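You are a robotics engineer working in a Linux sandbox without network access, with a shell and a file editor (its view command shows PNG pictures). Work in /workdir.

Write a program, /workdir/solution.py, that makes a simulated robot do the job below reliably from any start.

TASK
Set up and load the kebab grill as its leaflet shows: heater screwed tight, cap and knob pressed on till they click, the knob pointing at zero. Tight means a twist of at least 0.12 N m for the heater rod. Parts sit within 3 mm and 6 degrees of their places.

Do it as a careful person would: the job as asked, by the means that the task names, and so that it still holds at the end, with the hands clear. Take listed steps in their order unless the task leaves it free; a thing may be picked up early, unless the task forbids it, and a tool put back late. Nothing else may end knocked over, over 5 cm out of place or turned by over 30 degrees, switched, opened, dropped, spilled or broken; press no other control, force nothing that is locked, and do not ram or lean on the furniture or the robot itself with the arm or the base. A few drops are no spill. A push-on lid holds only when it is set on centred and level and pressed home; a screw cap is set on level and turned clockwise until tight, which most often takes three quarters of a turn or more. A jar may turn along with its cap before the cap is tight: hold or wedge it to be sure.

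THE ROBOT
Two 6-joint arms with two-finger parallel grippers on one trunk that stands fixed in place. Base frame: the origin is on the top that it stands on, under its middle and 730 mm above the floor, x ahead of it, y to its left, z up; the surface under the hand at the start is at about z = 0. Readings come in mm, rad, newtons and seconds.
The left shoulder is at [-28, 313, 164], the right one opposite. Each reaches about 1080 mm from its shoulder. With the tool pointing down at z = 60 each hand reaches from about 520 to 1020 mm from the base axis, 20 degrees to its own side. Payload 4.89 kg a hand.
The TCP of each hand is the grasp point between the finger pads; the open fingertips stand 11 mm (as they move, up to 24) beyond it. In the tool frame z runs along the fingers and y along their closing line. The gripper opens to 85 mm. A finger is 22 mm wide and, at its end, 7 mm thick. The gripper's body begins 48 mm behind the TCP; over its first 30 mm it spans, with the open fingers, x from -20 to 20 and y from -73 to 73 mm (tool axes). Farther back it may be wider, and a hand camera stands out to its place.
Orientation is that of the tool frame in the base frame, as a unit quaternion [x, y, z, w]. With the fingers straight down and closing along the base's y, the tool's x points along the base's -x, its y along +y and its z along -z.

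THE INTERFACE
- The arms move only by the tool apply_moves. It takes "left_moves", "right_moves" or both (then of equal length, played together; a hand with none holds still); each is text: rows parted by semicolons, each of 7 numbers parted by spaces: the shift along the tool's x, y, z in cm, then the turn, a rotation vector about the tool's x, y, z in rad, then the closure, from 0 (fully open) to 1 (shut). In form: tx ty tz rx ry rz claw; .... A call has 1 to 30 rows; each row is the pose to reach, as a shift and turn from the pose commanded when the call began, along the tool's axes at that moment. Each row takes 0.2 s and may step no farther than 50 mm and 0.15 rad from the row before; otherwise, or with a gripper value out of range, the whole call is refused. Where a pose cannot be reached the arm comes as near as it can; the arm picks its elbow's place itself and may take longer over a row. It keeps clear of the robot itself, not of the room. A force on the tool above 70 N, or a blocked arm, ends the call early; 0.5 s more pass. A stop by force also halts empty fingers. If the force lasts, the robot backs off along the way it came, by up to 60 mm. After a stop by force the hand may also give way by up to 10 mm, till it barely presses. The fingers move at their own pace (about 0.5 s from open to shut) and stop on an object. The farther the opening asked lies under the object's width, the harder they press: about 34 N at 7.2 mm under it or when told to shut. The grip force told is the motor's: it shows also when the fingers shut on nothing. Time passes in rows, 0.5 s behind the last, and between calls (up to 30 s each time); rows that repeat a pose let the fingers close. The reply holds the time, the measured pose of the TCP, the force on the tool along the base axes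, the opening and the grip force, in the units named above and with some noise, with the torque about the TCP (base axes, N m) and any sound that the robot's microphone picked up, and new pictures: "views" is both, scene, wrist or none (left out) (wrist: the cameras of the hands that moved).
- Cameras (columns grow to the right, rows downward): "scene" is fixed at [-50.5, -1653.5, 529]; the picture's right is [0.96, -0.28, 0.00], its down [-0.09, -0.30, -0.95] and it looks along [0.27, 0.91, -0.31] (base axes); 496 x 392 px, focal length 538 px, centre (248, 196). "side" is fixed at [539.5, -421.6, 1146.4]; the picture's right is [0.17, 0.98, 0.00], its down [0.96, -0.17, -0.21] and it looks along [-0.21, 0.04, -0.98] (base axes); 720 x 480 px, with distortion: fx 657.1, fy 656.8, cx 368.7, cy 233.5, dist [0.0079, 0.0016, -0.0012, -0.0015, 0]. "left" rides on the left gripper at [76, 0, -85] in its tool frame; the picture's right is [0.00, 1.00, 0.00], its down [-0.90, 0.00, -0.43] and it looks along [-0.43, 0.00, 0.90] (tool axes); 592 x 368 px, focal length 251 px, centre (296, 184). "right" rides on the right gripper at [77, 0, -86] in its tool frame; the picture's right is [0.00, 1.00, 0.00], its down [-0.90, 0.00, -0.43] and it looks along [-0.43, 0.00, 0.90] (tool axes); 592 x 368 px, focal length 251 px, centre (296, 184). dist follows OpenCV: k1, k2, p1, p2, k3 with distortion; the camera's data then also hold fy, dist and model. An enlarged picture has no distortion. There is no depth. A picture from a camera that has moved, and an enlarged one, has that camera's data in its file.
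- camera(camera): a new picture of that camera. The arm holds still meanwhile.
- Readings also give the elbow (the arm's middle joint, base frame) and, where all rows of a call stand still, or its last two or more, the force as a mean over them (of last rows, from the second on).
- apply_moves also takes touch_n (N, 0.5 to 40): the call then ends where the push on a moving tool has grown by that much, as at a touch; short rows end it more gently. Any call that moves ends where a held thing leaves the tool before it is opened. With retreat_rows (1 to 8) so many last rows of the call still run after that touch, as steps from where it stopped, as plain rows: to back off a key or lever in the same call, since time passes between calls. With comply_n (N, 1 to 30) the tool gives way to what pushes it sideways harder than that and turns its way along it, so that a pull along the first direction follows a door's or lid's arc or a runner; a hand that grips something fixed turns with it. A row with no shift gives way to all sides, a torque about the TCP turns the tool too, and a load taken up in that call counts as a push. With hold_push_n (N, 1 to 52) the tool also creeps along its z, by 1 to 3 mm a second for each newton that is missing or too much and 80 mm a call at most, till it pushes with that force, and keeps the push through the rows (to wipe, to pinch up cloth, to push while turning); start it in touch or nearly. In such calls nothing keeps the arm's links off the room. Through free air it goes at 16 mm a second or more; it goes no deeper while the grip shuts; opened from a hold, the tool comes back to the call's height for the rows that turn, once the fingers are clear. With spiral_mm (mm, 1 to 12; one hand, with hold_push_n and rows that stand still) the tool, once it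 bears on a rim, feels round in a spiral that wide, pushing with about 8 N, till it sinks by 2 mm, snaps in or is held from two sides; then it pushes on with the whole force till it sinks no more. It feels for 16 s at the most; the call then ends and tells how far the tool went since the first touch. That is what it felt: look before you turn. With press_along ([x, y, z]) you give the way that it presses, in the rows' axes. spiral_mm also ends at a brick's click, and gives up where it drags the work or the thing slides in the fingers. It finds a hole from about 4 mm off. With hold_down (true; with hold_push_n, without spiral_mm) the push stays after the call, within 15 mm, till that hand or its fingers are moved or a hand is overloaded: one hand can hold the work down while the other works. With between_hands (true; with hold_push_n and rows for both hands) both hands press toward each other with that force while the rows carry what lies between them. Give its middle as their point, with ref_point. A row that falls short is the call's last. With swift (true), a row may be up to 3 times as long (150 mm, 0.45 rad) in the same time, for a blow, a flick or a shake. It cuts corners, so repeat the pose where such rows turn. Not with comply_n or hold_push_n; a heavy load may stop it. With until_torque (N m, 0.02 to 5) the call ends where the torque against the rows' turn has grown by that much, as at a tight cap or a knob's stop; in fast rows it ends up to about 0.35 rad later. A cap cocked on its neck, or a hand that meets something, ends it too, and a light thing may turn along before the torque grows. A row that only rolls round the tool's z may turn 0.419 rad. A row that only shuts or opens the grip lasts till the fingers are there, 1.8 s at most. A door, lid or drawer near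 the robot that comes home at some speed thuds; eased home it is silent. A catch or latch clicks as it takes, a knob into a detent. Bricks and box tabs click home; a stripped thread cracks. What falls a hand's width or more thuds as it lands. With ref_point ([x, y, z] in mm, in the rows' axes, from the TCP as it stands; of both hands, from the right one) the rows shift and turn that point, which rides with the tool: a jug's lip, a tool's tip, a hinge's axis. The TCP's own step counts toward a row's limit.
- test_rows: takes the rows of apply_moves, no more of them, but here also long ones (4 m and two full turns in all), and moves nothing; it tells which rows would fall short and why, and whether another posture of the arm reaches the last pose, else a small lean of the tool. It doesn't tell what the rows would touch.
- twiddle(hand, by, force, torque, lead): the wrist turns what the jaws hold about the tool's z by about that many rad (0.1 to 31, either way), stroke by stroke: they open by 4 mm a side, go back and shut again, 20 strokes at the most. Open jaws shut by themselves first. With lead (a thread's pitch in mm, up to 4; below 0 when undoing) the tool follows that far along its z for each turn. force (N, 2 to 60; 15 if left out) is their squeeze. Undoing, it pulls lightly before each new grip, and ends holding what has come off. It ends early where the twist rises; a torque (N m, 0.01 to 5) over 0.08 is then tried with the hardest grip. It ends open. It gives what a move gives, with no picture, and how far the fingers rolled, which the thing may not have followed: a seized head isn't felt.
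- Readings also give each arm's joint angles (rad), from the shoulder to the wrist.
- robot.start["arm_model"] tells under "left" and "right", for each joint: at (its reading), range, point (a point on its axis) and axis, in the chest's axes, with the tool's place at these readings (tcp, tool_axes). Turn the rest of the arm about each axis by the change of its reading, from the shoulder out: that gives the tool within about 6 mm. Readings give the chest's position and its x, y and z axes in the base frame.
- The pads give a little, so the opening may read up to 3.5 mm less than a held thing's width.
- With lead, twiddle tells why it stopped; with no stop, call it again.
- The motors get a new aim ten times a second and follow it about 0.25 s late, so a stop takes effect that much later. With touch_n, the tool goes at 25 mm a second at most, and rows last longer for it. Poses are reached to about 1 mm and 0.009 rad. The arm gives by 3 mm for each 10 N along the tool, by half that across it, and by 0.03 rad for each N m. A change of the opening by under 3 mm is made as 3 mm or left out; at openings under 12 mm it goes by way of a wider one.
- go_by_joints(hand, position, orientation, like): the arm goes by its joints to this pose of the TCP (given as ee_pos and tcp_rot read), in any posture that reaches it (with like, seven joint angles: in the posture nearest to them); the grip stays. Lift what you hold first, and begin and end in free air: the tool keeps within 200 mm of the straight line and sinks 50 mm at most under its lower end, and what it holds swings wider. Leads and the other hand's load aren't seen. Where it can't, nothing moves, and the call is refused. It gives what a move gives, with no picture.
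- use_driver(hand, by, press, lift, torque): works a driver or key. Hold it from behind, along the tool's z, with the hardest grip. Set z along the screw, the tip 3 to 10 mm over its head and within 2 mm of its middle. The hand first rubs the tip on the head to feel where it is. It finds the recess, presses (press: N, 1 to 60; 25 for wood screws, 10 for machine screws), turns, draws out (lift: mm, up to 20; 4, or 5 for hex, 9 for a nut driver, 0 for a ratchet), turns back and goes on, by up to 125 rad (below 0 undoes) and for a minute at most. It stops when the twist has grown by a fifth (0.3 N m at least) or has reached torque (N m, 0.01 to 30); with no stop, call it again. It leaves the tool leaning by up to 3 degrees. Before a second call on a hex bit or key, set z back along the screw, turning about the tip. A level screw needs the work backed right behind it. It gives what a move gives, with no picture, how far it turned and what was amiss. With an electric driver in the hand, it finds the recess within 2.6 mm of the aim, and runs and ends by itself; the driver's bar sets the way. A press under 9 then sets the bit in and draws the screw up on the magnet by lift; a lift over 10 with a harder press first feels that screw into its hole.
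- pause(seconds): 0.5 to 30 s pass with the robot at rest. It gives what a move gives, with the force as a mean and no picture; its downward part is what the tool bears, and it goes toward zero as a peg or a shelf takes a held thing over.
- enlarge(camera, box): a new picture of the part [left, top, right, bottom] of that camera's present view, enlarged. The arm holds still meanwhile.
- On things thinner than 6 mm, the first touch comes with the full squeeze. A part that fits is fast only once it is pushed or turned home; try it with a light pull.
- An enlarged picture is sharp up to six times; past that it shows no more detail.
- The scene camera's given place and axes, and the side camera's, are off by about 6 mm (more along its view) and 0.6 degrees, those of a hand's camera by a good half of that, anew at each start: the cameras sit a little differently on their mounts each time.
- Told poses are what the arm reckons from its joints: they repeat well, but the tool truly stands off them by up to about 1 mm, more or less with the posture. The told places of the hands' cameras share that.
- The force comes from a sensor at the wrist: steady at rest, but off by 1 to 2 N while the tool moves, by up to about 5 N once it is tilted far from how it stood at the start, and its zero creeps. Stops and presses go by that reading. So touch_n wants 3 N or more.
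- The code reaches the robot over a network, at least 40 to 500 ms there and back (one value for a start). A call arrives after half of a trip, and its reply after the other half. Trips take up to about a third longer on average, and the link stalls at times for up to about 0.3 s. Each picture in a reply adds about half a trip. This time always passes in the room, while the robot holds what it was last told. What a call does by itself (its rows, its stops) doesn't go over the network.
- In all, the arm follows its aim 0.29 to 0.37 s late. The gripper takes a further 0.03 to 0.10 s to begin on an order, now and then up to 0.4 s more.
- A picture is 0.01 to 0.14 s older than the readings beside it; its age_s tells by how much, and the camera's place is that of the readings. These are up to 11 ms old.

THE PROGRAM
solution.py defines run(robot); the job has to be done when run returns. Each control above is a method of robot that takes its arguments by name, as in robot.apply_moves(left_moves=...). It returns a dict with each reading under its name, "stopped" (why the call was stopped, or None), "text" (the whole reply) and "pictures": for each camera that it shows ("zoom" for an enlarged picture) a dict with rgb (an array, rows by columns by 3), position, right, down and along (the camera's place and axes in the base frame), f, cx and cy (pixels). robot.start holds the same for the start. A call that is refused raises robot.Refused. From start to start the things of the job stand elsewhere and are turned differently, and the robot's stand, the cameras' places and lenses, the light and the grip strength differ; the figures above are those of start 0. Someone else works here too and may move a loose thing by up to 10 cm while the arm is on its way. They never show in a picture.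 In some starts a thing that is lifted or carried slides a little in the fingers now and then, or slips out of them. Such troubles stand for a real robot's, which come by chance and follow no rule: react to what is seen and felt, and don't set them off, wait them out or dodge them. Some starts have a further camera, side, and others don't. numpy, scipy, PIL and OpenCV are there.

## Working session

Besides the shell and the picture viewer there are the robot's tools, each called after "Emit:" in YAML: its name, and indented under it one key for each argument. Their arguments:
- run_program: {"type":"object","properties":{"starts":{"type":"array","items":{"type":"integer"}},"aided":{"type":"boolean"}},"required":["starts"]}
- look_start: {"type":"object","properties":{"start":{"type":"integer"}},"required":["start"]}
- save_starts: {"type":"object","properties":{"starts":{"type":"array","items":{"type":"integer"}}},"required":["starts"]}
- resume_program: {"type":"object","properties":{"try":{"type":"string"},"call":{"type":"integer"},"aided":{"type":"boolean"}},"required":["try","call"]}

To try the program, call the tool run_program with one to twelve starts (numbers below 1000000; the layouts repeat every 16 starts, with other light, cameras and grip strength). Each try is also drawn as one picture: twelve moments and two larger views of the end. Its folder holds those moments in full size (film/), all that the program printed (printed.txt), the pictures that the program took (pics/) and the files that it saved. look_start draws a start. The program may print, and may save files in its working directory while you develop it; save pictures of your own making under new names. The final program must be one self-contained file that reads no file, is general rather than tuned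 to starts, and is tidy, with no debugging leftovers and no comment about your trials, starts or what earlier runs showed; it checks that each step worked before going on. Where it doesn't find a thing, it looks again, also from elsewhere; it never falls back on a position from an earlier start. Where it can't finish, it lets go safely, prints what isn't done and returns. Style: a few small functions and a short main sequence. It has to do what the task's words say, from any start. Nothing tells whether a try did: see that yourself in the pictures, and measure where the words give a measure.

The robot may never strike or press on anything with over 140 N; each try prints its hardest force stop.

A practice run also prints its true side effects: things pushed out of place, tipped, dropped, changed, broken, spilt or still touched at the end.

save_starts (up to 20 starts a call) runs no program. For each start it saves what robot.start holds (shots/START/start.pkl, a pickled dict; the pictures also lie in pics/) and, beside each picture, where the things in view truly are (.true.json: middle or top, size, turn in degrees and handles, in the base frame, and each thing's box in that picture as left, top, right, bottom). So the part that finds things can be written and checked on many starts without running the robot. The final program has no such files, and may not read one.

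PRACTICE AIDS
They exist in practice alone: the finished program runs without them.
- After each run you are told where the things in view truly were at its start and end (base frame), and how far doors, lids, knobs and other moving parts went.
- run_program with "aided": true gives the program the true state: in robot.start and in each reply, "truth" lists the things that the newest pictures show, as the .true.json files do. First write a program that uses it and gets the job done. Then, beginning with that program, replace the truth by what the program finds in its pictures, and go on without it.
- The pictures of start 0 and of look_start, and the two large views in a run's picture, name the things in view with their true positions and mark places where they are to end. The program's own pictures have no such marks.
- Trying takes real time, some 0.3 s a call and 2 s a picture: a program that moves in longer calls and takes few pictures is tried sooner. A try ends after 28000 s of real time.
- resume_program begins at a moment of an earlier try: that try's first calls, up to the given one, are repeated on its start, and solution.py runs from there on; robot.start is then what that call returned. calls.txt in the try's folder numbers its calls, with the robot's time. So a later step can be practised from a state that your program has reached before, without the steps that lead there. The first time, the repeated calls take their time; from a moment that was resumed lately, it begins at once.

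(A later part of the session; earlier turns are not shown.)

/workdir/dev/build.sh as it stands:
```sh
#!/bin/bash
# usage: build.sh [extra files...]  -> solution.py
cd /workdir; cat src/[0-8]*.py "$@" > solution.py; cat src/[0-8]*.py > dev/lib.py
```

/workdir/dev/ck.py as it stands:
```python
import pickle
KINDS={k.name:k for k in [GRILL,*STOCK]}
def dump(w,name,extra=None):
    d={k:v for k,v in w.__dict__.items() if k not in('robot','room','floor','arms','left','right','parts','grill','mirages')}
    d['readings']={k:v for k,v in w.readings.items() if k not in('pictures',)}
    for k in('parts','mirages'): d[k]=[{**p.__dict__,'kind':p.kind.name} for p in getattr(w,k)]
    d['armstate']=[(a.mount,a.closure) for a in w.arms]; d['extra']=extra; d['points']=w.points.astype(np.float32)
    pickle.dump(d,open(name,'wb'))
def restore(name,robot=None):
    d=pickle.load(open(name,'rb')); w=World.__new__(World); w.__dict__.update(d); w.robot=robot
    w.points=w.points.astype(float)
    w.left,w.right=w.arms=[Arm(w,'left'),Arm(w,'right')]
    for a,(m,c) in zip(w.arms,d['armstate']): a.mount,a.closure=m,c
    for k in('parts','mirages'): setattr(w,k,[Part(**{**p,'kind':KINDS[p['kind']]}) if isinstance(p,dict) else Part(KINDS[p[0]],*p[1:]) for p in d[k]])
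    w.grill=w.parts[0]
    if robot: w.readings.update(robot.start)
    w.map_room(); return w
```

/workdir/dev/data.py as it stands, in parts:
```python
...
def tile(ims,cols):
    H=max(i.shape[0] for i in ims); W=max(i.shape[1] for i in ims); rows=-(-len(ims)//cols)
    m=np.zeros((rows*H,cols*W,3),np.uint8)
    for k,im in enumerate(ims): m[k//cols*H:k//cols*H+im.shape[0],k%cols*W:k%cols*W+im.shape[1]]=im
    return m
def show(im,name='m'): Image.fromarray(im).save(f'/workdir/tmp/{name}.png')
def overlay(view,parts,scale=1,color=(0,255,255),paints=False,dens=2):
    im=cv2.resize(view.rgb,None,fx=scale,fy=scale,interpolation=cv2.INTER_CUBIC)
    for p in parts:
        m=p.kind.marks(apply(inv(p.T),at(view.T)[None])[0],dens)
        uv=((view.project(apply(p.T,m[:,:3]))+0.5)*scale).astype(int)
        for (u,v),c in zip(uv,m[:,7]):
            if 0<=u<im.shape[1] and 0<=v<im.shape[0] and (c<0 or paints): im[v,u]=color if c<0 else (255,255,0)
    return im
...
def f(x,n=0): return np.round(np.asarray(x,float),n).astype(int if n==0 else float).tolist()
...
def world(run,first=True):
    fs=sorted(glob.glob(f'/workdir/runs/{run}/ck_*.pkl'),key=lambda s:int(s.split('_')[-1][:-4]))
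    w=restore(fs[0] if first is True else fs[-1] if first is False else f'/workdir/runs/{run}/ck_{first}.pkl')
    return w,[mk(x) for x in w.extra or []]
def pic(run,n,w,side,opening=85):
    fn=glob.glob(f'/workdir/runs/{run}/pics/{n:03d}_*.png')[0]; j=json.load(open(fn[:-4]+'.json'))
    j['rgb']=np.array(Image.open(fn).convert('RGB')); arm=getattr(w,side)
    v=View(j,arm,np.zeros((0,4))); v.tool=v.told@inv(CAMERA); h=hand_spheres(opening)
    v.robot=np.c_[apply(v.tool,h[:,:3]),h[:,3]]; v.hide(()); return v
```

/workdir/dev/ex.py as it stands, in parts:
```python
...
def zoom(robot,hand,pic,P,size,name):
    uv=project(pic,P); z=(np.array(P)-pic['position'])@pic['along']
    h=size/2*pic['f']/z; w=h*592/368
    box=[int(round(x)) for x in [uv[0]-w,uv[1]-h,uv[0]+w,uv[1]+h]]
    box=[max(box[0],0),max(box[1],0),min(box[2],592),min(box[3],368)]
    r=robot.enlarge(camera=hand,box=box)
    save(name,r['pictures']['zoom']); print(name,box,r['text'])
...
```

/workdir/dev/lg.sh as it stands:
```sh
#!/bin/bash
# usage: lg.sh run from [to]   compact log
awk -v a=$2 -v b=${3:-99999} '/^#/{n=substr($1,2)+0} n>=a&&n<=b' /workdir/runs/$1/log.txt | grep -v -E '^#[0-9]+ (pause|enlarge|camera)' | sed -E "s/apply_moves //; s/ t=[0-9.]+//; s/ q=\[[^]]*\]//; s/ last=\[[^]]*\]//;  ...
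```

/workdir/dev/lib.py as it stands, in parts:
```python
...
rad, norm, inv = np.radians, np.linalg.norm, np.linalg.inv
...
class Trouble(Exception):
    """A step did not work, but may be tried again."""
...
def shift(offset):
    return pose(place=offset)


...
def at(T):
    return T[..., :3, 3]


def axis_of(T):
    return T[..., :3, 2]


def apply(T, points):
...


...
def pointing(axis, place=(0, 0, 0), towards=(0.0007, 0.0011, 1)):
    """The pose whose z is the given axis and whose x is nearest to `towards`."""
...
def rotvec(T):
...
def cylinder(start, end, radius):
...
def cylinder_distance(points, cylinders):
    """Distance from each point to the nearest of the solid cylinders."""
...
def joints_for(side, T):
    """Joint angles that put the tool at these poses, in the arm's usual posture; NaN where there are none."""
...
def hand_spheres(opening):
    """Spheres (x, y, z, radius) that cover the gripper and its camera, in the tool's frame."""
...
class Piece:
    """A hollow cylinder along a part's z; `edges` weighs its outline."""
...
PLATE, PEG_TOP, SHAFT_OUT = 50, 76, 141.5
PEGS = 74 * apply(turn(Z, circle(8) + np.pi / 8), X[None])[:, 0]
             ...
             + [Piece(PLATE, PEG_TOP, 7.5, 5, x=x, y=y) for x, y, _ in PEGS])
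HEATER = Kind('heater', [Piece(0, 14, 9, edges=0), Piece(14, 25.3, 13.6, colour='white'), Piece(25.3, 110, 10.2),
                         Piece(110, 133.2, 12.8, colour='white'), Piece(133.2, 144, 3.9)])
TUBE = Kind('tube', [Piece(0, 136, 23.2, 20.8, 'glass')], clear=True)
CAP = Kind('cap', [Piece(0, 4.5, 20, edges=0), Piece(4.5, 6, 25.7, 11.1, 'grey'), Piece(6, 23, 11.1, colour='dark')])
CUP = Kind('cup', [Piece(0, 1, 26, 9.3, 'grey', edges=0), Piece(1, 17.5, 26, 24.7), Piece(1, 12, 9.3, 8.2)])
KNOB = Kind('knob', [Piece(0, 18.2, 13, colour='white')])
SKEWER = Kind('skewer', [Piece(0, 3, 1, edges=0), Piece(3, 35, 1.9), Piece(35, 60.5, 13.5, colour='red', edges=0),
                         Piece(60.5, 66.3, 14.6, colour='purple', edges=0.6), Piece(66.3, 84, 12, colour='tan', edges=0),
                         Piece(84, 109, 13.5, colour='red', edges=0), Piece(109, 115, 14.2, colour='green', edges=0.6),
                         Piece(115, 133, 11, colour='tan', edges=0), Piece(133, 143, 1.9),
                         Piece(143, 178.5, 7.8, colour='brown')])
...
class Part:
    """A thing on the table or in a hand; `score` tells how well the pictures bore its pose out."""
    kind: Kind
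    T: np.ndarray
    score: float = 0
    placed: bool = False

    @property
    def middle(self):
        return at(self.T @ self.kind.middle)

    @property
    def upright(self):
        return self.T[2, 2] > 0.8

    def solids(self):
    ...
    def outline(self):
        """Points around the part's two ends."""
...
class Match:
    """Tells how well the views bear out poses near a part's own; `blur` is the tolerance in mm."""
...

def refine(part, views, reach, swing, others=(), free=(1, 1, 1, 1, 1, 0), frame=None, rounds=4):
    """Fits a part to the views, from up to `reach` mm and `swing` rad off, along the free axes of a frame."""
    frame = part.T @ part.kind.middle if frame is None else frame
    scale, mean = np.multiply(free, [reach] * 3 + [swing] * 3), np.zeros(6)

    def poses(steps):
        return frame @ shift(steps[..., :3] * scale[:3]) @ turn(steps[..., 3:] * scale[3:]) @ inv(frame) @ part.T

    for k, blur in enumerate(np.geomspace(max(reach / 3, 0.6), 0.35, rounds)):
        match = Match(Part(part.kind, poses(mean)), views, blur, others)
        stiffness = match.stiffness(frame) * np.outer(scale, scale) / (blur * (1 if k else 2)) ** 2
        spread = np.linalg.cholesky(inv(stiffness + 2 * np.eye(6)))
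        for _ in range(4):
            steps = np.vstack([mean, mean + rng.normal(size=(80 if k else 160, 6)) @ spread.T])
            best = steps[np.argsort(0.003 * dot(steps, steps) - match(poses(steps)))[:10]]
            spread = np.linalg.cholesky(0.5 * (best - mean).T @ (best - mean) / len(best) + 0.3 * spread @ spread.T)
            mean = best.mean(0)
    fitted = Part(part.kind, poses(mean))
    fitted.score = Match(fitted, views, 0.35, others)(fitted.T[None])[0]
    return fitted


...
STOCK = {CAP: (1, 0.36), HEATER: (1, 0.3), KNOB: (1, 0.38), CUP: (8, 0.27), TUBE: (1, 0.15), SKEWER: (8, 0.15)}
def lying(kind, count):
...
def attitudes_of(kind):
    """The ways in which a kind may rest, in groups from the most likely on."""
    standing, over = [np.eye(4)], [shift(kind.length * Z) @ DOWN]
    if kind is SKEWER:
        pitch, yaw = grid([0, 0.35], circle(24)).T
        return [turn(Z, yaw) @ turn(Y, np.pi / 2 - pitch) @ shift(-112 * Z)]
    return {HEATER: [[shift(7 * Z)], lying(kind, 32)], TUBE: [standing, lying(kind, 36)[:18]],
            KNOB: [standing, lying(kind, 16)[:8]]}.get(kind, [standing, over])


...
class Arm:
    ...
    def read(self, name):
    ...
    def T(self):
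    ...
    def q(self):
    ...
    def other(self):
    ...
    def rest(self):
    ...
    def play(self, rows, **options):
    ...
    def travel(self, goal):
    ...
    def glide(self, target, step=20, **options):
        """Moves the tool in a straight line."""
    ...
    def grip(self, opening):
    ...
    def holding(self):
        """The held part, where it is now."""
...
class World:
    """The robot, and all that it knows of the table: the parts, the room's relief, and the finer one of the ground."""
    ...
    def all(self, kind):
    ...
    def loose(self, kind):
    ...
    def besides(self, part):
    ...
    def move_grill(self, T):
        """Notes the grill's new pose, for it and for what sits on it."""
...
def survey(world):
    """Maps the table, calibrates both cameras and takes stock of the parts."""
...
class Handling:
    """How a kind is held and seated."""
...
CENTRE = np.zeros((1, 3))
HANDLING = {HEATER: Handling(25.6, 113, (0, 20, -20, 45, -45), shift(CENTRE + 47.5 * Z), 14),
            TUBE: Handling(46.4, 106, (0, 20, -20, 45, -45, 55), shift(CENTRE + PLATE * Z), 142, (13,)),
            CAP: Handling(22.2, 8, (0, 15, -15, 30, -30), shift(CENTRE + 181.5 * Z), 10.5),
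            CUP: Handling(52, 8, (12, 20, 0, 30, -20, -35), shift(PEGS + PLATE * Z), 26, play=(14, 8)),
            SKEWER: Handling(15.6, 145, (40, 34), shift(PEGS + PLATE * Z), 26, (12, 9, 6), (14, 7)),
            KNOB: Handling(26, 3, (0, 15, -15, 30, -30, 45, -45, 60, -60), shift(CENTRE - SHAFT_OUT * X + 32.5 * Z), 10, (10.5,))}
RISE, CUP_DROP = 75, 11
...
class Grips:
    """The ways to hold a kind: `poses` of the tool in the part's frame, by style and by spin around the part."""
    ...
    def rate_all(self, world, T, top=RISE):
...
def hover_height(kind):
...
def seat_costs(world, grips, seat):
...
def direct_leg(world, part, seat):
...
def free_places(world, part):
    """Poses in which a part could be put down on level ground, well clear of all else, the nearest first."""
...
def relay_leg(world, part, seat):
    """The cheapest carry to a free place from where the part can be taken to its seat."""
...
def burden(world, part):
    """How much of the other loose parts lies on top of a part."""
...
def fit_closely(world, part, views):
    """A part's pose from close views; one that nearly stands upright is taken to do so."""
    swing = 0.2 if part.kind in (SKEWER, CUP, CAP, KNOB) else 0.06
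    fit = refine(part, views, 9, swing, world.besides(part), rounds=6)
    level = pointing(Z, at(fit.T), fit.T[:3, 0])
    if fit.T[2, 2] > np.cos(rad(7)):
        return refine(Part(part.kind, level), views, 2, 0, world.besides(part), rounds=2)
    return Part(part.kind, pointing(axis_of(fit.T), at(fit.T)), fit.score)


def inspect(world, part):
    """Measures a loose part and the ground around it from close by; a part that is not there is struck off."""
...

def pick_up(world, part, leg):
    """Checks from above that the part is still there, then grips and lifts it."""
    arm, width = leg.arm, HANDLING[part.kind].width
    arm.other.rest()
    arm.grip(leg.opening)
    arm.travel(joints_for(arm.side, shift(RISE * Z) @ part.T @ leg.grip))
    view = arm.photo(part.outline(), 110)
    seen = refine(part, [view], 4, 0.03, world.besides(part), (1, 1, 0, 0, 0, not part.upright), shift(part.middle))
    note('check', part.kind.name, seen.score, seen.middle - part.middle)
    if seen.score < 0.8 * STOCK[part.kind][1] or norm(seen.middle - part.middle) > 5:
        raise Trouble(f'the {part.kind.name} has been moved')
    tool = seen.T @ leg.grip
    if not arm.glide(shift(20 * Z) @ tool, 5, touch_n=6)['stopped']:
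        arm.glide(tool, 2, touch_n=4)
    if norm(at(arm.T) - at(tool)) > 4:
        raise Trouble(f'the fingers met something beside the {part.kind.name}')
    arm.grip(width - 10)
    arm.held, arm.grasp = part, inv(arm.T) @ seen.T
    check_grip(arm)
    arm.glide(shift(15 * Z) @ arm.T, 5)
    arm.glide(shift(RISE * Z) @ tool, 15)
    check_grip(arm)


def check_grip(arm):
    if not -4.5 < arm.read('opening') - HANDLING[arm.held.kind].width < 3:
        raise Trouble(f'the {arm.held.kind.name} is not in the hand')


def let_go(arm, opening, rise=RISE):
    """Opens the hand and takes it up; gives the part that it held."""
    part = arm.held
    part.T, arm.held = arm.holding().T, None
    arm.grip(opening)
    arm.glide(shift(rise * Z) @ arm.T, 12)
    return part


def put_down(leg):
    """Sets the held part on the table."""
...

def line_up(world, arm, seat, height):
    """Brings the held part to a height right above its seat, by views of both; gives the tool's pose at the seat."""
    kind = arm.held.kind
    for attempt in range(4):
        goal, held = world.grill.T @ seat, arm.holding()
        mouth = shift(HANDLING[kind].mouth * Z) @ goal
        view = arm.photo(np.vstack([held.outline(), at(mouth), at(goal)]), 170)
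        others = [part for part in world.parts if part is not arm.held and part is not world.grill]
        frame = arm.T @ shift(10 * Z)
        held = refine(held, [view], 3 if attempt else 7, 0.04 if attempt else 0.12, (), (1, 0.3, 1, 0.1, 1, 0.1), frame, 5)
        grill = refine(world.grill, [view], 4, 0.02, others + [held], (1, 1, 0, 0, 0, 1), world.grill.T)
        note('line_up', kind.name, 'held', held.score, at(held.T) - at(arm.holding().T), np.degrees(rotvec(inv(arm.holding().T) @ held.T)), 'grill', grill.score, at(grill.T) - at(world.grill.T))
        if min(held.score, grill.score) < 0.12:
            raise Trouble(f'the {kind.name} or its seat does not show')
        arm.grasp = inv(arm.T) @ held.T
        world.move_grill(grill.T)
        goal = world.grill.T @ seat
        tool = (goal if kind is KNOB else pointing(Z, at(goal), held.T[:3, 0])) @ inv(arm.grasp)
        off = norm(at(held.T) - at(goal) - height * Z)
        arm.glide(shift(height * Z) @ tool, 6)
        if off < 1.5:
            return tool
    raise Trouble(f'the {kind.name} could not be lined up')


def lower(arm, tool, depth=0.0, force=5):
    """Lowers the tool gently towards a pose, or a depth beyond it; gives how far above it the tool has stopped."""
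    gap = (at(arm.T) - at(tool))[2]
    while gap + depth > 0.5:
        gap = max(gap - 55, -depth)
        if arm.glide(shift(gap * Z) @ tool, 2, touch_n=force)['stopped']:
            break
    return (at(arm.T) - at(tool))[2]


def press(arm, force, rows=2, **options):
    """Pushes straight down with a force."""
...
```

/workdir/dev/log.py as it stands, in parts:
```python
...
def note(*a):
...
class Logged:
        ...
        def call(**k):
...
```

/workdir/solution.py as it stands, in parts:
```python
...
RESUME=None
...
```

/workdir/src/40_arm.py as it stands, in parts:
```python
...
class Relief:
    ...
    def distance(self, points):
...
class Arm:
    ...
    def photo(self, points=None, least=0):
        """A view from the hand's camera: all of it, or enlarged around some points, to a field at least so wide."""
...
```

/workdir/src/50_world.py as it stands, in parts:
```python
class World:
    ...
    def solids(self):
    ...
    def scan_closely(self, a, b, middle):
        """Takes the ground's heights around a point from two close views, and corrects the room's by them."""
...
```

View /workdir/tmp/m.png

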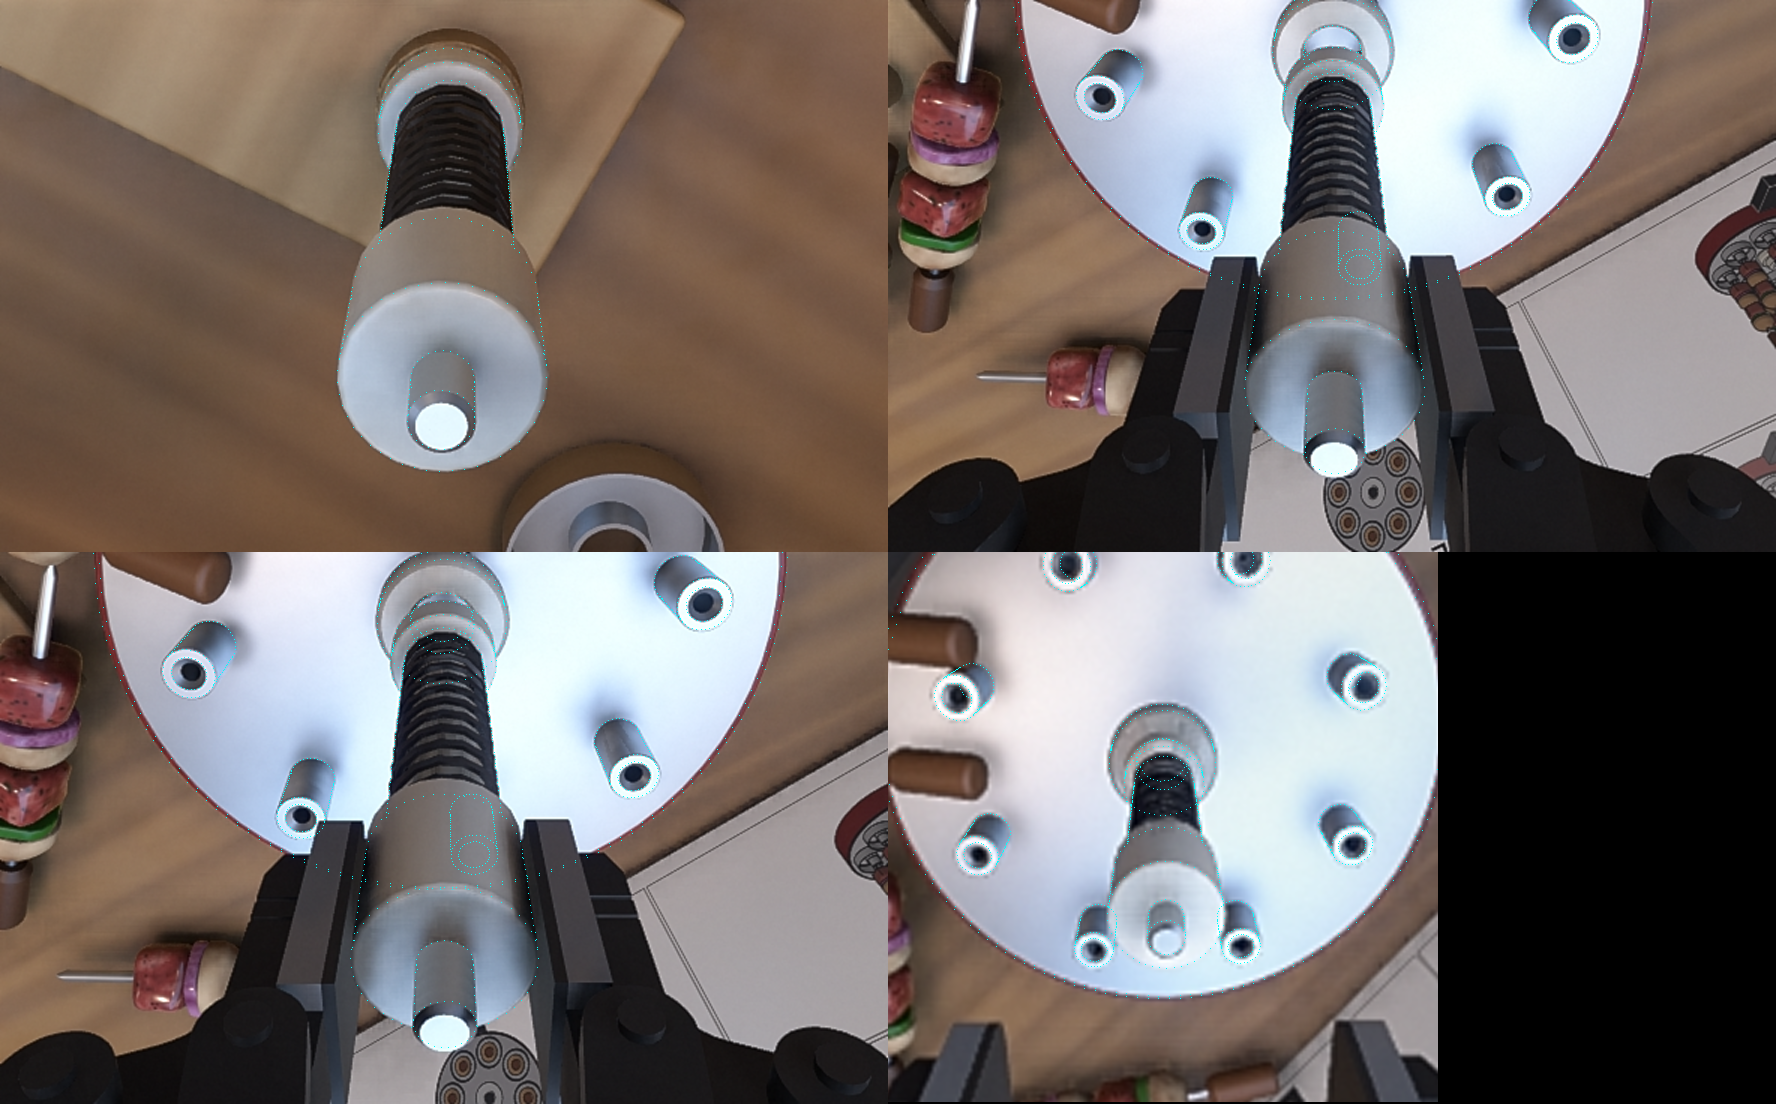

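```bash
cd /workdir && cat > dev/m_x.py <<'E'

def run(robot):
    r=Logged(robot); w=restore('/workdir/runs/016_start0/ck_84.pkl',r); arm=w.right
    def height():
        v=arm.photo(at(w.grill.T)+170*Z,90)
        h=max((refine(Part(HEATER,shift(at(w.grill.T)+z*Z)),[v],4,0,free=(0.2,0.2,1,0,0,0)) for z in(46,52,58)),key=lambda p:p.score); note('height',at(h.T),h.score)
    height()
    for k in range(4):
        w.call('twiddle',hand=arm.side,by=10,force=25,torque=0.2,lead=2.5); height()
E
dev/build.sh dev/log.py dev/ck.py dev/m_x.py
```

```text
(no output)
```

Emit:
resume_program:
  try: "016_start0"
  call: 111

```text
start 0: the program ran to its end; ended at 428 s after 14 calls; force stops 0; side effects: none; picture: runs/017_start0/film.png
truly, at the start (base frame, mm): grill base middle [333.0, -430.0, 38.0], turned -92.0 degrees; drip cup middle [240.0, -243.0, 19.0], turned 90.0 degrees; lamb skewer middle [145.0, -753.0, 17.0], turned 135.0 degrees; drip cup middle [481.0, 47.0, 9.0], turned 11.0 degrees; lamb skewer middle [357.0, -692.0, 16.0], turned -149.0 degrees; drip cup middle [41.0, -205.0, 9.0], turned 142.0 degrees; lamb skewer middle [225.0, -494.0, 35.0], turned -116.0 degrees; drip cup middle [320.0, -188.0, 19.0], turned -97.0 degrees; lamb skewer middle [254.0, -531.0, 40.0], turned 6.0 degrees; drip cup middle [240.0, -100.0, 19.0], turned 90.0 degrees; lamb skewer middle [168.0, -674.0, 22.0], turned 126.0 degrees; drip cup middle [316.0, -101.0, 19.0], turned 90.0 degrees; lamb skewer middle [473.0, -596.0, 15.0], turned -34.0 degrees; drip cup middle [155.0, -206.0, 9.0], turned 5.0 degrees; lamb skewer middle [143.0, -564.0, 15.0], turned 25.0 degrees; drip cup middle [218.0, -24.0, 19.0], turned -119.0 degrees
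truly, at the end (base frame, mm): grill base middle [333.0, -430.0, 38.0], turned -92.0 degrees; drip cup middle [240.0, -243.0, 19.0], turned 90.0 degrees; lamb skewer middle [145.0, -753.0, 17.0], turned 135.0 degrees; drip cup middle [481.0, 47.0, 9.0], turned 11.0 degrees; lamb skewer middle [358.0, -692.0, 16.0], turned -149.0 degrees; drip cup middle [41.0, -205.0, 9.0], turned 142.0 degrees; lamb skewer middle [225.0, -494.0, 35.0], turned -118.0 degrees; drip cup middle [320.0, -188.0, 19.0], turned -97.0 degrees; lamb skewer middle [254.0, -531.0, 40.0], turned 14.0 degrees; drip cup middle [240.0, -100.0, 19.0], turned 90.0 degrees; lamb skewer middle [168.0, -674.0, 22.0], turned 126.0 degrees; drip cup middle [316.0, -101.0, 19.0], turned 90.0 degrees; lamb skewer middle [473.0, -596.0, 15.0], turned -34.0 degrees; drip cup middle [155.0, -206.0, 9.0], turned 5.0 degrees; lamb skewer middle [143.0, -564.0, 15.0], turned 25.0 degrees; drip cup middle [218.0, -24.0, 19.0], turned -119.0 degrees
```

```bash
cd /workdir && r=$(ls runs | tail -1); echo $r; dev/lg.sh $r 0
```

```text
017_start0
height [364.89,-430.35,58.76] 0.41
#3 twiddle right {'by': 10,'force': 25,'torque': 0.2,'lead': 2.5} rows=1 p=[365.5,-431.6,190.3] F=[-0.3,-0.1,-0.6] M=[0.01,-0.03,-0.01] o=38.9 g=0.1 | fingers rolled: 10.001 / strokes: 5
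height [364.94,-430.47,55.93] 0.41
#6 twiddle right {'by': 10,'force': 25,'torque': 0.2,'lead': 2.5} rows=1 p=[365.0,-431.6,187.5] F=[-0.6,0.2,-0.8] M=[-0.03,-0.1,0.02] o=38.9 g=0.1 | fingers rolled: 10.001 / strokes: 5
height [365.01,-430.15,52.9] 0.46
#9 twiddle right {'by': 10,'force': 25,'torque': 0.2,'lead': 2.5} rows=1 p=[364.8,-431.6,187.5] F=[0.1,0.2,-0.4] M=[-0.05,0.0,0.0] o=38.9 g=0.1 | fingers rolled: 0.14 / strokes: 2 / stopped: the twist at the wrist rose to the torque asked for
height [364.99,-430.69,52.66] 0.47
#12 twiddle right {'by': 10,'force': 25,'torque': 0.2,'lead': 2.5} rows=1 p=[364.8,-431.6,187.7] F=[-0.2,0.1,-1.1] M=[-0.03,-0.04,0.0] o=38.9 g=0.0 | fingers rolled: 0.0 / strokes: 2 / stopped: the twist at the wrist rose to the torque asked for
height [365.05,-430.67,52.82] 0.47
```

```bash
cd /workdir && python3 - <<'E'
p='src/30_see.py'; s=open(p).read()
s=s.replace('''[Piece(0, 14, 9, edges=0), Piece(14, 25.3, 13.6, colour='white'), Piece(25.3, 110, 10.2),
                         Piece(110, 133.2, 12.8, colour='white'), Piece(133.2, 144, 3.9)]''','''[Piece(0, 16, 9, edges=0), Piece(16, 27.3, 13.6, colour='white'), Piece(27.3, 112, 10.2),
                         Piece(112, 135.2, 12.8, colour='white'), Piece(135.2, 146, 3.9)]''')
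s=s.replace('''    placed: bool = False
''','''    placed: bool = False
    tries: int = 0
''')
s=s.replace("free=(1, 1, 1, 1, 1, 0), frame=None, rounds=4):","free=(1, 1, 1, 1, 1, 0), frame=None, rounds=4, sharp=0.35):")
s=s.replace("np.geomspace(max(reach / 3, 0.6), 0.35, rounds)","np.geomspace(max(reach / 3, 0.6), sharp, rounds)").replace("Match(fitted, views, 0.35, others)","Match(fitted, views, sharp, others)")
open(p,'w').write(s)
p='src/35_detect.py'; s=open(p).read()
s=s.replace("HEATER: [[shift(7 * Z)], lying(kind, 32)]","HEATER: [standing, lying(kind, 32)]")
open(p,'w').write(s)
p='src/60_plan.py'; s=open(p).read()
s=s.replace("Handling(25.6, 113, (0, 20, -20, 45, -45), shift(CENTRE + 47.5 * Z), 14)","Handling(25.6, 116, (0, 20, -20, 45, -45), shift(CENTRE + PLATE * Z), 12)")
s=s.replace("shift(CENTRE + PLATE * Z), 142, (13,))","shift(CENTRE + PLATE * Z), 146, (13,))").replace("shift(CENTRE + 181.5 * Z), 10.5)","shift(CENTRE + 181.5 * Z), 14.5)")
open(p,'w').write(s)
p='src/70_hand.py'; s=open(p).read()
s=s.replace('''        return refine(Part(part.kind, level), views, 2, 0, world.besides(part), rounds=2)
''','''        fit = refine(Part(part.kind, level), views, 2, 0, world.besides(part), rounds=2)
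        note('z',fit.T[2,3])
        fit.T[2, 3] = next((z for z in (0, world.BOARD) if abs(fit.T[2, 3] - z) < 2.5), fit.T[2, 3])
        return fit
''')
a=s.index("def line_up("); b=s.index("def lower(")
s=s[:a]+'''def fit_in_hand(arm, view):
    """The held part's pose: much as it was gripped, unless the view clearly says that it has slid."""
    held, frame = arm.holding(), arm.T @ shift(10 * Z)
    firm = refine(held, [view], 1.5, 0.02, (), (1, 0.6, 0.1, 0.2, 1 if held.kind is SKEWER else 0.3, 0.1), frame, 3, 0.2)
    slid = refine(held, [view], 8, 0.15, (), (1, 0.15, 1, 0.05, 1, 0.05), frame, 7, 0.2)
    for p in (firm,slid): note('  hand',p.score,(at(p.T)-at(held.T))@arm.T[:3,:3],np.degrees(rotvec(p.T@inv(held.T))@arm.T[:3,:3]))
    return slid if slid.score > 1.15 * firm.score else firm


def line_up(world, arm, seat, height):
    """Brings the held part to a height right above its seat, by views of both; gives the tool's pose at the seat."""
    kind = arm.held.kind
    for _ in range(4):
        check_grip(arm)
        pegs = apply(world.grill.T, PEGS + PEG_TOP * Z)
        pegs = pegs[np.argsort(norm(pegs - at(world.grill.T @ seat) + 60 * arm.T[:3, 0], axis=1))[:2]]
        view = arm.photo(np.vstack([arm.holding().outline(), at(world.grill.T @ seat), pegs]), 150)
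        held = fit_in_hand(arm, view)
        others = [part for part in world.parts if part is not arm.held and part is not world.grill]
        grill = refine(world.grill, [view], 4, 0.01, others + [held], (1, 1, 0, 0, 0, 1), world.grill.T)
        note('line_up', kind.name, 'grill', grill.score, at(grill.T) - at(world.grill.T))
        if min(held.score, grill.score) < 0.1:
            raise Trouble(f'the {kind.name} or its seat does not show')
        arm.grasp = inv(arm.T) @ held.T
        world.move_grill(grill.T)
        goal = world.grill.T @ seat
        goal = goal if kind is KNOB else pointing(Z, at(goal), held.T[:3, 0])
        change = goal @ inv(held.T)
        off, tool = norm((at(held.T) - at(goal))[:2]), goal @ inv(arm.grasp)
        steady(arm, shift(height * Z) @ tool)
        if off < 3 and norm(rotvec(change)) < 0.04:
            return tool
    raise Trouble(f'the {kind.name} could not be lined up')


def steady(arm, tool):
    """Takes the tool to a pose, and corrects what it still lacks, as it counts at the held part's lower end."""
    for _ in range(3):
        if arm.glide(tool, 6, touch_n=8)['stopped']:
            raise Trouble(f'the {arm.held.kind.name} met something')
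        if norm(at((arm.T - tool) @ arm.grasp)[:2]) < 0.4:
            break


'''+s[b:]
open(p,'w').write(s)
E
cat > src/80_steps.py <<'E'


# ---------------------------------------------------------------- the leaflet's steps

def seat_heater(world, arm, seat):
    """Sets the heater on its thread, makes sure that the thread has caught, and screws it tight."""
    tool = line_up(world, arm, seat, 19)
    note('gap',lower(arm, tool, -8))
    press(arm, 8)
    if axis_of(arm.T)[2] < -0.995:
        arm.play(np.outer(np.linspace(0.2, 1, 5), np.eye(6)[5]) * min(1.6, 2.8 - abs(arm.q[5])), hold_push_n=6)
        here = arm.T
        if not arm.glide(shift(5 * Z) @ here, 1, touch_n=6)['stopped']:
            raise Trouble("the heater's thread has not caught")
        arm.glide(here)
    else:
        heater = let_go(arm, 45)
        grips = Grips(HEATER, (0,))
        costs = grips.rate_all(world, heater.T)
        arm = reach_for(world, heater, grips.leg(world, costs, costs, heater.T))
    for _ in range(4):
        reply = world.call('twiddle', hand=arm.side, by=20, force=25, torque=TIGHT, lead=2.4)
        arm.closure = 1 - arm.read('opening') / 85
        if 'rose to the torque' in reply['text']:
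            return arm
    raise Trouble('the heater does not come tight')


def seat_tube(world, arm, seat):
    """Lowers the tube over the heater and then over the socket."""
    lower(arm, line_up(world, arm, seat, 160), -19)
    tool = line_up(world, arm, seat, 19)
    if lower(arm, tool, 2) > 4:
        press(arm, 10, spiral_mm=4)
    expect_depth(arm, tool, 3)
    return arm


def seat_by_pressing(world, arm, seat):
    """Sets the cap or the knob on its pin and presses it on."""
    tool = line_up(world, arm, seat, HANDLING[arm.held.kind].mouth + 7)
    note('gap',lower(arm, tool, 2))
    reply = press(arm, 48, spiral_mm=4)
    note('gap',(at(arm.T) - at(tool))[2], {k:v for k,v in reply.items() if not k.startswith(('left','right','chest','text','pict'))})
    press(arm, 2)
    expect_depth(arm, tool, 3)
    return arm


def seat_cup(world, arm, seat):
    """Lowers a cup over its peg until the fingers are just above the other cups."""
    tool = line_up(world, arm, seat, HANDLING[CUP].mouth + 6)
    if lower(arm, tool, -CUP_DROP, 3) > CUP_DROP + 4:
        press(arm, 8, spiral_mm=4)
    expect_depth(arm, tool, CUP_DROP + 4)
    return arm


def seat_skewer(world, arm, seat):
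    """Lowers a skewer's point into its peg."""
    tool = line_up(world, arm, seat, HANDLING[SKEWER].mouth + 7)
    lower(arm, tool, 12, 3)
    expect_depth(arm, tool, 10)
    return arm


def expect_depth(arm, tool, most):
    note('depth',(at(arm.T) - at(tool)))
    if (at(arm.T) - at(tool))[2] > most:
        raise Trouble(f'the {arm.held.kind.name} does not go down')


TIGHT = 0.2
SEATING = {HEATER: seat_heater, TUBE: seat_tube, CAP: seat_by_pressing, CUP: seat_cup, SKEWER: seat_skewer, KNOB: seat_by_pressing}


def confirm(world, arm, part, seat):
    """Looks whether a part sits in its place, and notes it as placed if it does."""
    goal = Part(part.kind, world.grill.T @ seat)
    view = arm.photo(goal.outline(), 120)
    fit = refine(goal, [view], 6, 0.06, world.besides(part), (0.1, 0.1, 1, 1, 1, 0), goal.T, 5)
    note('confirm', part.kind.name, fit.score, at(fit.T) - at(goal.T), np.degrees(rotvec(inv(goal.T) @ fit.T)))
    part.T, part.placed = goal.T, True


def install(world, part, leg, seat):
    """Carries a part to its seat, seats it and lets go."""
    arm, hover = leg.arm, hover_height(part.kind)
    pick_up(world, part, leg)
    arm.travel(joints_for(arm.side, shift(hover * Z) @ leg.goal @ leg.grip))
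    for attempt in range(3):
        try:
            arm = SEATING[part.kind](world, arm, seat)
            break
        except Trouble as trouble:
            note('again:', trouble)
            check_grip(arm)
            arm.glide(shift(Z * max(0, hover - (arm.holding().T - world.grill.T @ seat)[2, 3])) @ arm.T, 6)
            if attempt == 2:
                raise
    let_go(arm, leg.opening, 60)
    confirm(world, arm, part, seat)


def set_aside(world, part, seat):
    leg = relay_leg(world, part, seat)
    note('relay', leg.cost, leg.arm.side, axis_of(leg.grip), at(leg.goal), axis_of(leg.goal))
    pick_up(world, part, leg)
    put_down(leg)


def open_seats(world, kind):
    """The seats of a kind that are still empty, those far from the shoulders first."""
    taken = [at(part.T) for part in world.all(kind) if part.placed]
    seats = [s for s in HANDLING[kind].seats if all(norm(at(world.grill.T @ s) - place) > 20 for place in taken)]
    return sorted(seats, key=lambda s: -min(norm(at(world.grill.T @ s) - arm.base) for arm in world.arms))


def in_the_way(world, kind):
    """Loose parts of other kinds that lie where a kind has to go."""
    room = np.array([cylinder(at(T) + 4 * Z, at(T) + 150 * Z, kind.radius + 22) for T in world.grill.T @ open_seats(world, kind)])
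    points = {part: np.linspace(at(part.T), at(part.T @ shift(part.kind.length * Z)), 30) for part in world.parts if not part.placed}
    return [part for part in points if part.kind is not kind and cylinder_distance(points[part], room).min() < 0]


def advance(world, kind):
    """Does the next thing towards filling a seat of a kind."""
    seat = open_seats(world, kind)[0]
    if len(world.all(kind)) < STOCK[kind][0]:
        look_for(world, kind)
    blockers = in_the_way(world, kind)
    goal = world.grill.T @ (HANDLING[blockers[0].kind].seats[0] if blockers else seat)
    choice = blockers or world.loose(kind)
    least = min((part.tries, burden(world, part)) for part in choice)
    choice = [part for part in choice if (part.tries, burden(world, part)) == least]
    part = min(choice, key=lambda p: direct_leg(world, p, goal).cost if kind is SKEWER else norm(p.middle - at(goal)))
    part.tries += 1
    inspect(world, part)
    leg = direct_leg(world, part, goal)
    note('leg', leg.cost, leg.arm.side, axis_of(leg.grip), leg.opening)
    if blockers or leg.cost == np.inf:
        set_aside(world, part, goal)
        part.tries -= 1
    else:
        install(world, part, leg, seat)


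def look_for(world, kind):
    if not world.loose(kind):
        raise Trouble(f'a {kind.name} was not found')
E
python3 - <<'E'
p='/workdir/src/70_hand.py'; s=open(p).read()
a=s.index("def pick_up("); b=s.index("def check_grip(")
s=s[:a]+'''def reach_for(world, part, leg):
    """Checks from above that the part is still there, and takes the open hand down around it."""
    arm = leg.arm
    if leg.cost == np.inf:
        raise Trouble(f'the {part.kind.name} is out of reach')
    arm.other.rest()
    arm.grip(leg.opening)
    arm.travel(joints_for(arm.side, shift(RISE * Z) @ part.T @ leg.grip))
    view = arm.photo(part.outline(), 110)
    seen = refine(part, [view], 4, 0.03, world.besides(part), (1, 1, 0, 0, 0, not part.upright), shift(part.middle))
    note('check', part.kind.name, seen.score, seen.middle - part.middle)
    if seen.score < 0.7 * STOCK[part.kind][1] or norm(seen.middle - part.middle) > 5:
        raise Trouble(f'the {part.kind.name} has been moved')
    part.T = seen.T
    if not arm.glide(shift(20 * Z) @ part.T @ leg.grip, 5, touch_n=6)['stopped']:
        arm.glide(part.T @ leg.grip, 2, touch_n=4)
    if norm(at(arm.T) - at(part.T @ leg.grip)) > 4:
        raise Trouble(f'the fingers met something beside the {part.kind.name}')
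    return arm


def pick_up(world, part, leg):
    arm = reach_for(world, part, leg)
    arm.grip(HANDLING[part.kind].width - 10)
    grasp = inv(arm.T) @ part.T
    arm.held, arm.grasp = part, pointing(axis_of(grasp) * (1, 0, 1), at(grasp) * (1, 0, 1), grasp[:3, 0])
    check_grip(arm)
    arm.glide(shift(15 * Z) @ arm.T, 5)
    arm.glide(shift(RISE * Z) @ part.T @ leg.grip, 15)
    check_grip(arm)


'''+s[b:]
s=s.replace('''    """Opens the hand and takes it up; gives the part that it held."""
    part = arm.held
    part.T, arm.held = arm.holding().T, None
''','''    """Opens the hand and takes it up; gives the part that it held."""
    part = arm.held
    if part:
        part.T, arm.held = arm.holding().T, None
''')
open(p,'w').write(s)
E
cat > dev/m_try.py <<'E'

import time,os,traceback
def run(robot):
    r=Logged(robot); t0=time.time()
    if RESUME: w=restore(RESUME,r)
    else:
        w=World(r); views=survey(w)
        for v in views: v.cache={}
        dump(w,f'ck_{r.n}.pkl',[v.__dict__ for v in views])
    try:
        for kind in HANDLING:
            while open_seats(w,kind):
                advance(w,kind); dump(w,f'ck_{r.n}.pkl'); note('== done',kind.name,r.n,round(time.time()-t0))
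    except Trouble as e: print(r.n,e); w.call('camera',camera='scene')
E
cat > dev/go.sh <<'E'
#!/bin/bash
# go.sh [run call]: dev build, optionally resuming from a checkpoint
cd /workdir; if [ -n "$1" ]; then echo "RESUME='/workdir/runs/$1/ck_$2.pkl'"; else echo "RESUME=None"; fi > tmp/resume.py
dev/build.sh dev/log.py dev/ck.py tmp/resume.py ${MAIN:-dev/m_try.py}; echo "def note(*a): pass" >> dev/lib.py; (cd tmp; python3 -c "import sys; sys.path.insert(0,'..'); import solution")
E
chmod +x dev/go.sh; dev/go.sh
```

```text
(no output)
```

Emit:
run_program:
  starts: [0]

```text
start 0: the program ran to its end; ended at 532 s after 194 calls; force stops 0; side effects: none; picture: runs/018_start0/film.png
truly, at the start (base frame, mm): grill base middle [333.0, -430.0, 38.0], turned -92.0 degrees; drip cup middle [240.0, -243.0, 19.0], turned 90.0 degrees; lamb skewer middle [145.0, -753.0, 17.0], turned 135.0 degrees; drip cup middle [481.0, 47.0, 9.0], turned 11.0 degrees; lamb skewer middle [357.0, -692.0, 16.0], turned -149.0 degrees; drip cup middle [41.0, -205.0, 9.0], turned 142.0 degrees; lamb skewer middle [225.0, -494.0, 35.0], turned -116.0 degrees; drip cup middle [320.0, -188.0, 19.0], turned -97.0 degrees; lamb skewer middle [254.0, -531.0, 40.0], turned 6.0 degrees; drip cup middle [240.0, -100.0, 19.0], turned 90.0 degrees; lamb skewer middle [168.0, -674.0, 22.0], turned 126.0 degrees; drip cup middle [316.0, -101.0, 19.0], turned 90.0 degrees; lamb skewer middle [473.0, -596.0, 15.0], turned -34.0 degrees; drip cup middle [155.0, -206.0, 9.0], turned 5.0 degrees; lamb skewer middle [143.0, -564.0, 15.0], turned 25.0 degrees; drip cup middle [218.0, -24.0, 19.0], turned -119.0 degrees
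truly, at the end (base frame, mm): grill base middle [333.0, -430.0, 38.0], turned -92.0 degrees; drip cup middle [240.0, -243.0, 19.0], turned 90.0 degrees; lamb skewer middle [145.0, -753.0, 17.0], turned 135.0 degrees; drip cup middle [481.0, 47.0, 9.0], turned 11.0 degrees; lamb skewer middle [358.0, -692.0, 16.0], turned -149.0 degrees; drip cup middle [41.0, -205.0, 9.0], turned 142.0 degrees; lamb skewer middle [225.0, -494.0, 35.0], turned -118.0 degrees; drip cup middle [320.0, -188.0, 19.0], turned -97.0 degrees; lamb skewer middle [254.0, -531.0, 40.0], turned 14.0 degrees; drip cup middle [240.0, -100.0, 19.0], turned 90.0 degrees; lamb skewer middle [168.0, -674.0, 22.0], turned 126.0 degrees; drip cup middle [316.0, -101.0, 19.0], turned 90.0 degrees; lamb skewer middle [473.0, -596.0, 15.0], turned -34.0 degrees; drip cup middle [155.0, -206.0, 9.0], turned 5.0 degrees; lamb skewer middle [143.0, -564.0, 15.0], turned 25.0 degrees; drip cup middle [218.0, -24.0, 19.0], turned -119.0 degrees
193 no way to move the skewer
```

```bash
cd /workdir && r=$(ls runs | tail -1); echo $r; dev/lg.sh $r 85 | grep -E -v '^#[0-9]+ (left|right)  rows' | sed -E "s/,'press_along[^}]*//; s/; the commanded pose.*//" | grep -v -E "^#.*touch_n[^|]*$" | cut -c1-260 | head -90
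```

```text
018_start0
z 8.63
inspect heater [404.23,-39.7,10.0] [0.0,0.0,1.0] 0.63 moved 1.91
leg 1.2 right [0.0,0.0,-1.0] 41.6
check heater 0.44 [-0.82,0.22,0.0]
  hand 0.35 [0.78,-0.62,-0.02] [0.51,0.24,0.01]
  hand 0.35 [1.02,-0.74,-0.09] [0.57,0.31,-0.07]
line_up heater grill 0.35 [0.0,-0.27,0.0]
#108 right {'touch_n': 5} rows=6 p=[365.0,-431.3,202.4] F=[-1.1,4.9,-0.7] M=[-0.24,0.01,0.0] o=25.7 g=29.9 | stopped in row 6 (right hand): the force on the tool changed by as much as was asked
gap 12.21
#109 right {'hold_push_n': 8} rows=2 p=[365.1,-431.2,202.3] F=[-4.7,8.3,11.8] M=[-0.11,0.19,0.0] o=25.7 g=29.7
#110 right {'hold_push_n': 6} rows=5 p=[365.5,-431.1,201.9] F=[1.0,4.0,3.5] M=[0.13,0.28,0.04] o=25.7 g=29.9
#111 right {'touch_n': 6} rows=6 p=[365.6,-431.3,201.9] F=[1.6,3.3,0.5] M=[0.13,0.22,0.01] o=25.7 g=29.3 | stopped in row 6 (right hand): the force on the tool changed by as much as was asked
#113 twiddle right {'by': 20,'force': 25,'torque': 0.2,'lead': 2.4} rows=1 p=[366.2,-431.5,196.9] F=[0.2,0.0,-0.2] M=[-0.01,0.03,0.01] o=38.9 g=0.1 | fingers rolled: 16.755 / strokes: 6
#114 twiddle right {'by': 20,'force': 25,'torque': 0.2,'lead': 2.4} rows=1 p=[365.8,-431.4,191.5] F=[-0.1,0.1,0.0] M=[-0.03,-0.02,0.01] o=38.9 g=0.0 | fingers rolled: 15.708 / strokes: 6
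#115 twiddle right {'by': 20,'force': 25,'torque': 0.2,'lead': 2.4} rows=1 p=[365.8,-431.6,191.1] F=[0.0,0.3,-0.9] M=[-0.05,-0.01,0.02] o=38.9 g=0.0 | fingers rolled: 2.217 / strokes: 3 / stopped: the twist at the wrist rose to the torque asked for
confirm heater 0.52 [0.11,0.5,0.22] [-0.1,0.11,0.0]
== done heater 119 307
z 0.48
inspect tube [542.52,-145.99,0.0] [0.0,0.0,1.0] 0.47 moved 0.8
leg 1.87 right [0.0,0.0,-1.0] 62.4
check tube 0.26 [-0.75,0.23,0.0]
  hand 0.39 [-0.39,1.3,-0.03] [-0.21,-0.26,0.05]
  hand 0.4 [-0.29,1.46,-0.23] [-0.29,-0.31,0.23]
line_up tube grill 0.29 [-0.18,-0.24,0.0]
  hand 0.37 [0.88,-0.35,-0.11] [0.03,0.33,-0.01]
  hand 0.38 [2.14,-0.33,-0.56] [-0.01,0.67,-0.12]
line_up tube grill 0.32 [0.42,0.26,0.0]
#150 right {'touch_n': 5} rows=11 p=[364.9,-432.0,177.0] F=[0.3,1.2,-0.1] M=[-0.09,0.07,0.02] o=46.8 g=33.6 | stopped in row 11 (right hand): the force on the tool changed by as much as was asked
depth [-0.46,0.19,0.05]
confirm tube 0.43 [-0.1,0.03,1.02] [-0.36,-0.28,0.0]
== done tube 154 354
z 10.18
inspect cap [408.17,-174.72,10.0] [0.0,0.0,1.0] 0.79 moved 0.51
leg 2.15 right [0.0,0.0,-1.0] 38.2
check cap 0.61 [-0.27,0.44,0.0]
  hand 0.41 [0.34,0.36,-0.09] [0.02,-0.16,0.01]
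  hand 0.42 [0.27,0.39,-0.69] [0.06,-1.84,0.02]
line_up cap grill 0.24 [-0.1,-0.44,0.0]
#179 right {'touch_n': 5} rows=12 p=[366.0,-432.0,227.4] F=[-0.2,0.5,-1.1] M=[-0.01,-0.02,0.01] o=22.8 g=29.2 | stopped in row 6 (right hand): the force on the tool changed by as much as was asked
gap 14.49
#180 right {'hold_push_n': 48} rows=2 p=[366.0,-431.6,214.8] F=[-1.4,0.7,1.0] M=[-0.01,-0.08,0.0] o=22.8 g=29.5 | the right tool went since the first touch: [0.0,0.6,-7.7] / heard: snap / stopped in row 2 (right hand): it sank and bears
gap 1.89 {'stopped': 'stopped in row 2 (right hand): it sank and bears again,or is held from two sides
#181 right {'hold_push_n': 2} rows=2 p=[366.0,-431.5,214.8] F=[-1.2,0.5,2.3] M=[0.01,-0.03,0.01] o=22.8 g=29.3
depth [0.39,1.15,1.89]
confirm cap 0.5 [0.16,1.24,3.19] [0.36,-0.35,-0.0]
== done cap 185 393
inspect skewer [189.55,-587.04,10.9] [0.71,0.62,0.32] 0.45 moved 3.61
leg inf left [0.64,0.0,-0.77] 29.6
```

```bash
cd /workdir && cat > tmp/t.py <<'E'
import sys; sys.path.insert(0,'dev')
from fits import *
R='018_start0'; w,vs=world(R,False)
ns=sorted(int(p.split('/')[-1][:3]) for p in glob.glob(f'runs/{R}/pics/*zoom.png'))
a,b=[pic(R,n,w,'right') for n in ns[-2:]]
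part=min(w.loose(SKEWER),key=lambda p:norm(at(p.T)-(189,-587,11))); part.T=fit_closely(w,part,[a,b]).T; w.scan_closely(a,b,at(part.T@shift(116*Z)))
g=Grips(SKEWER,(90,65,-90,-65,45)); c=g.rate_all(w,part.T); print(np.isfinite(c).sum(), burden(w,part))
print(np.isfinite(seat_costs(w,Grips(SKEWER,(40,34)),w.grill.T@HANDLING[SKEWER].seats[0])).sum(),len(free_places(w,part)))
for st in range(0,30,1):
    sp=np.argmin((part.T@g.poses[st])[:,2,2]); T=part.T@g.poses[st,sp]; h=hand_spheres(g.openings[st]); P=apply(T,h[:,:3])
    if st%6 in(1,5): print(st,[(f((d-h[:,3]).min(),1),int((d-h[:,3]).argmin())) for d in (cylinder_distance(P,w.solids()),w.floor.distance(P),w.room.distance(P))],f(joints_for('right',T),2))
gy=w.grill.middle[1]
h=w.floor.heights[90:200,int((gy+1500)/4)-70:int((gy+1500)/4)+40][::-1,::-1]
show(tile([overlay(a,[part,w.grill]),cv2.resize(cv2.applyColorMap(np.uint8(np.clip(h*3+10,0,255)),cv2.COLORMAP_TURBO)[...,::-1].copy(),None,fx=3.3,fy=3.3,interpolation=0),pic(R,ns[-3],w,'right').rgb,pic(R,ns[-4],w,'right').rgb],2))
E
python3 tmp/t.py
```

```text
4 0
354 270
1 [(-1.5, 8), (-3.7, 0), (956.0, 52)] [-1.28, -0.73, 2.73, 1.86, 1.27, -2.01]
5 [(3.5, 0), (1.8, 0), (956.0, 52)] [-1.29, -0.75, 2.72, 1.83, 1.27, -2.02]
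7 [(-18.6, 54), (-2.6, 0), (956.0, 52)] [-0.72, -0.47, 2.64, 2.16, 1.67, -1.43]
11 [(-17.3, 54), (2.8, 0), (956.0, 52)] [-0.73, -0.49, 2.63, 2.13, 1.67, -1.44]
13 [(-1.5, 55), (-3.7, 34), (956.0, 52)] [-1.28, -0.73, 2.73, 1.86, 1.27, 1.13]
17 [(2.6, 55), (1.8, 34), (956.0, 52)] [-1.29, -0.75, 2.72, 1.83, 1.27, 1.12]
19 [(-39.0, 55), (-2.6, 34), (956.0, 52)] [-0.72, -0.47, 2.64, 2.16, 1.67, 1.71]
23 [(-34.4, 55), (2.8, 34), (956.0, 52)] [-0.73, -0.49, 2.63, 2.13, 1.67, 1.7]
25 [(-43.0, 52), (-1.7, 0), (956.0, 52)] [-0.41, -0.22, 2.52, 2.1, 1.97, -1.08]
29 [(-42.6, 53), (2.8, 0), (956.0, 52)] [-0.42, -0.24, 2.51, 2.08, 1.98, -1.09]
```

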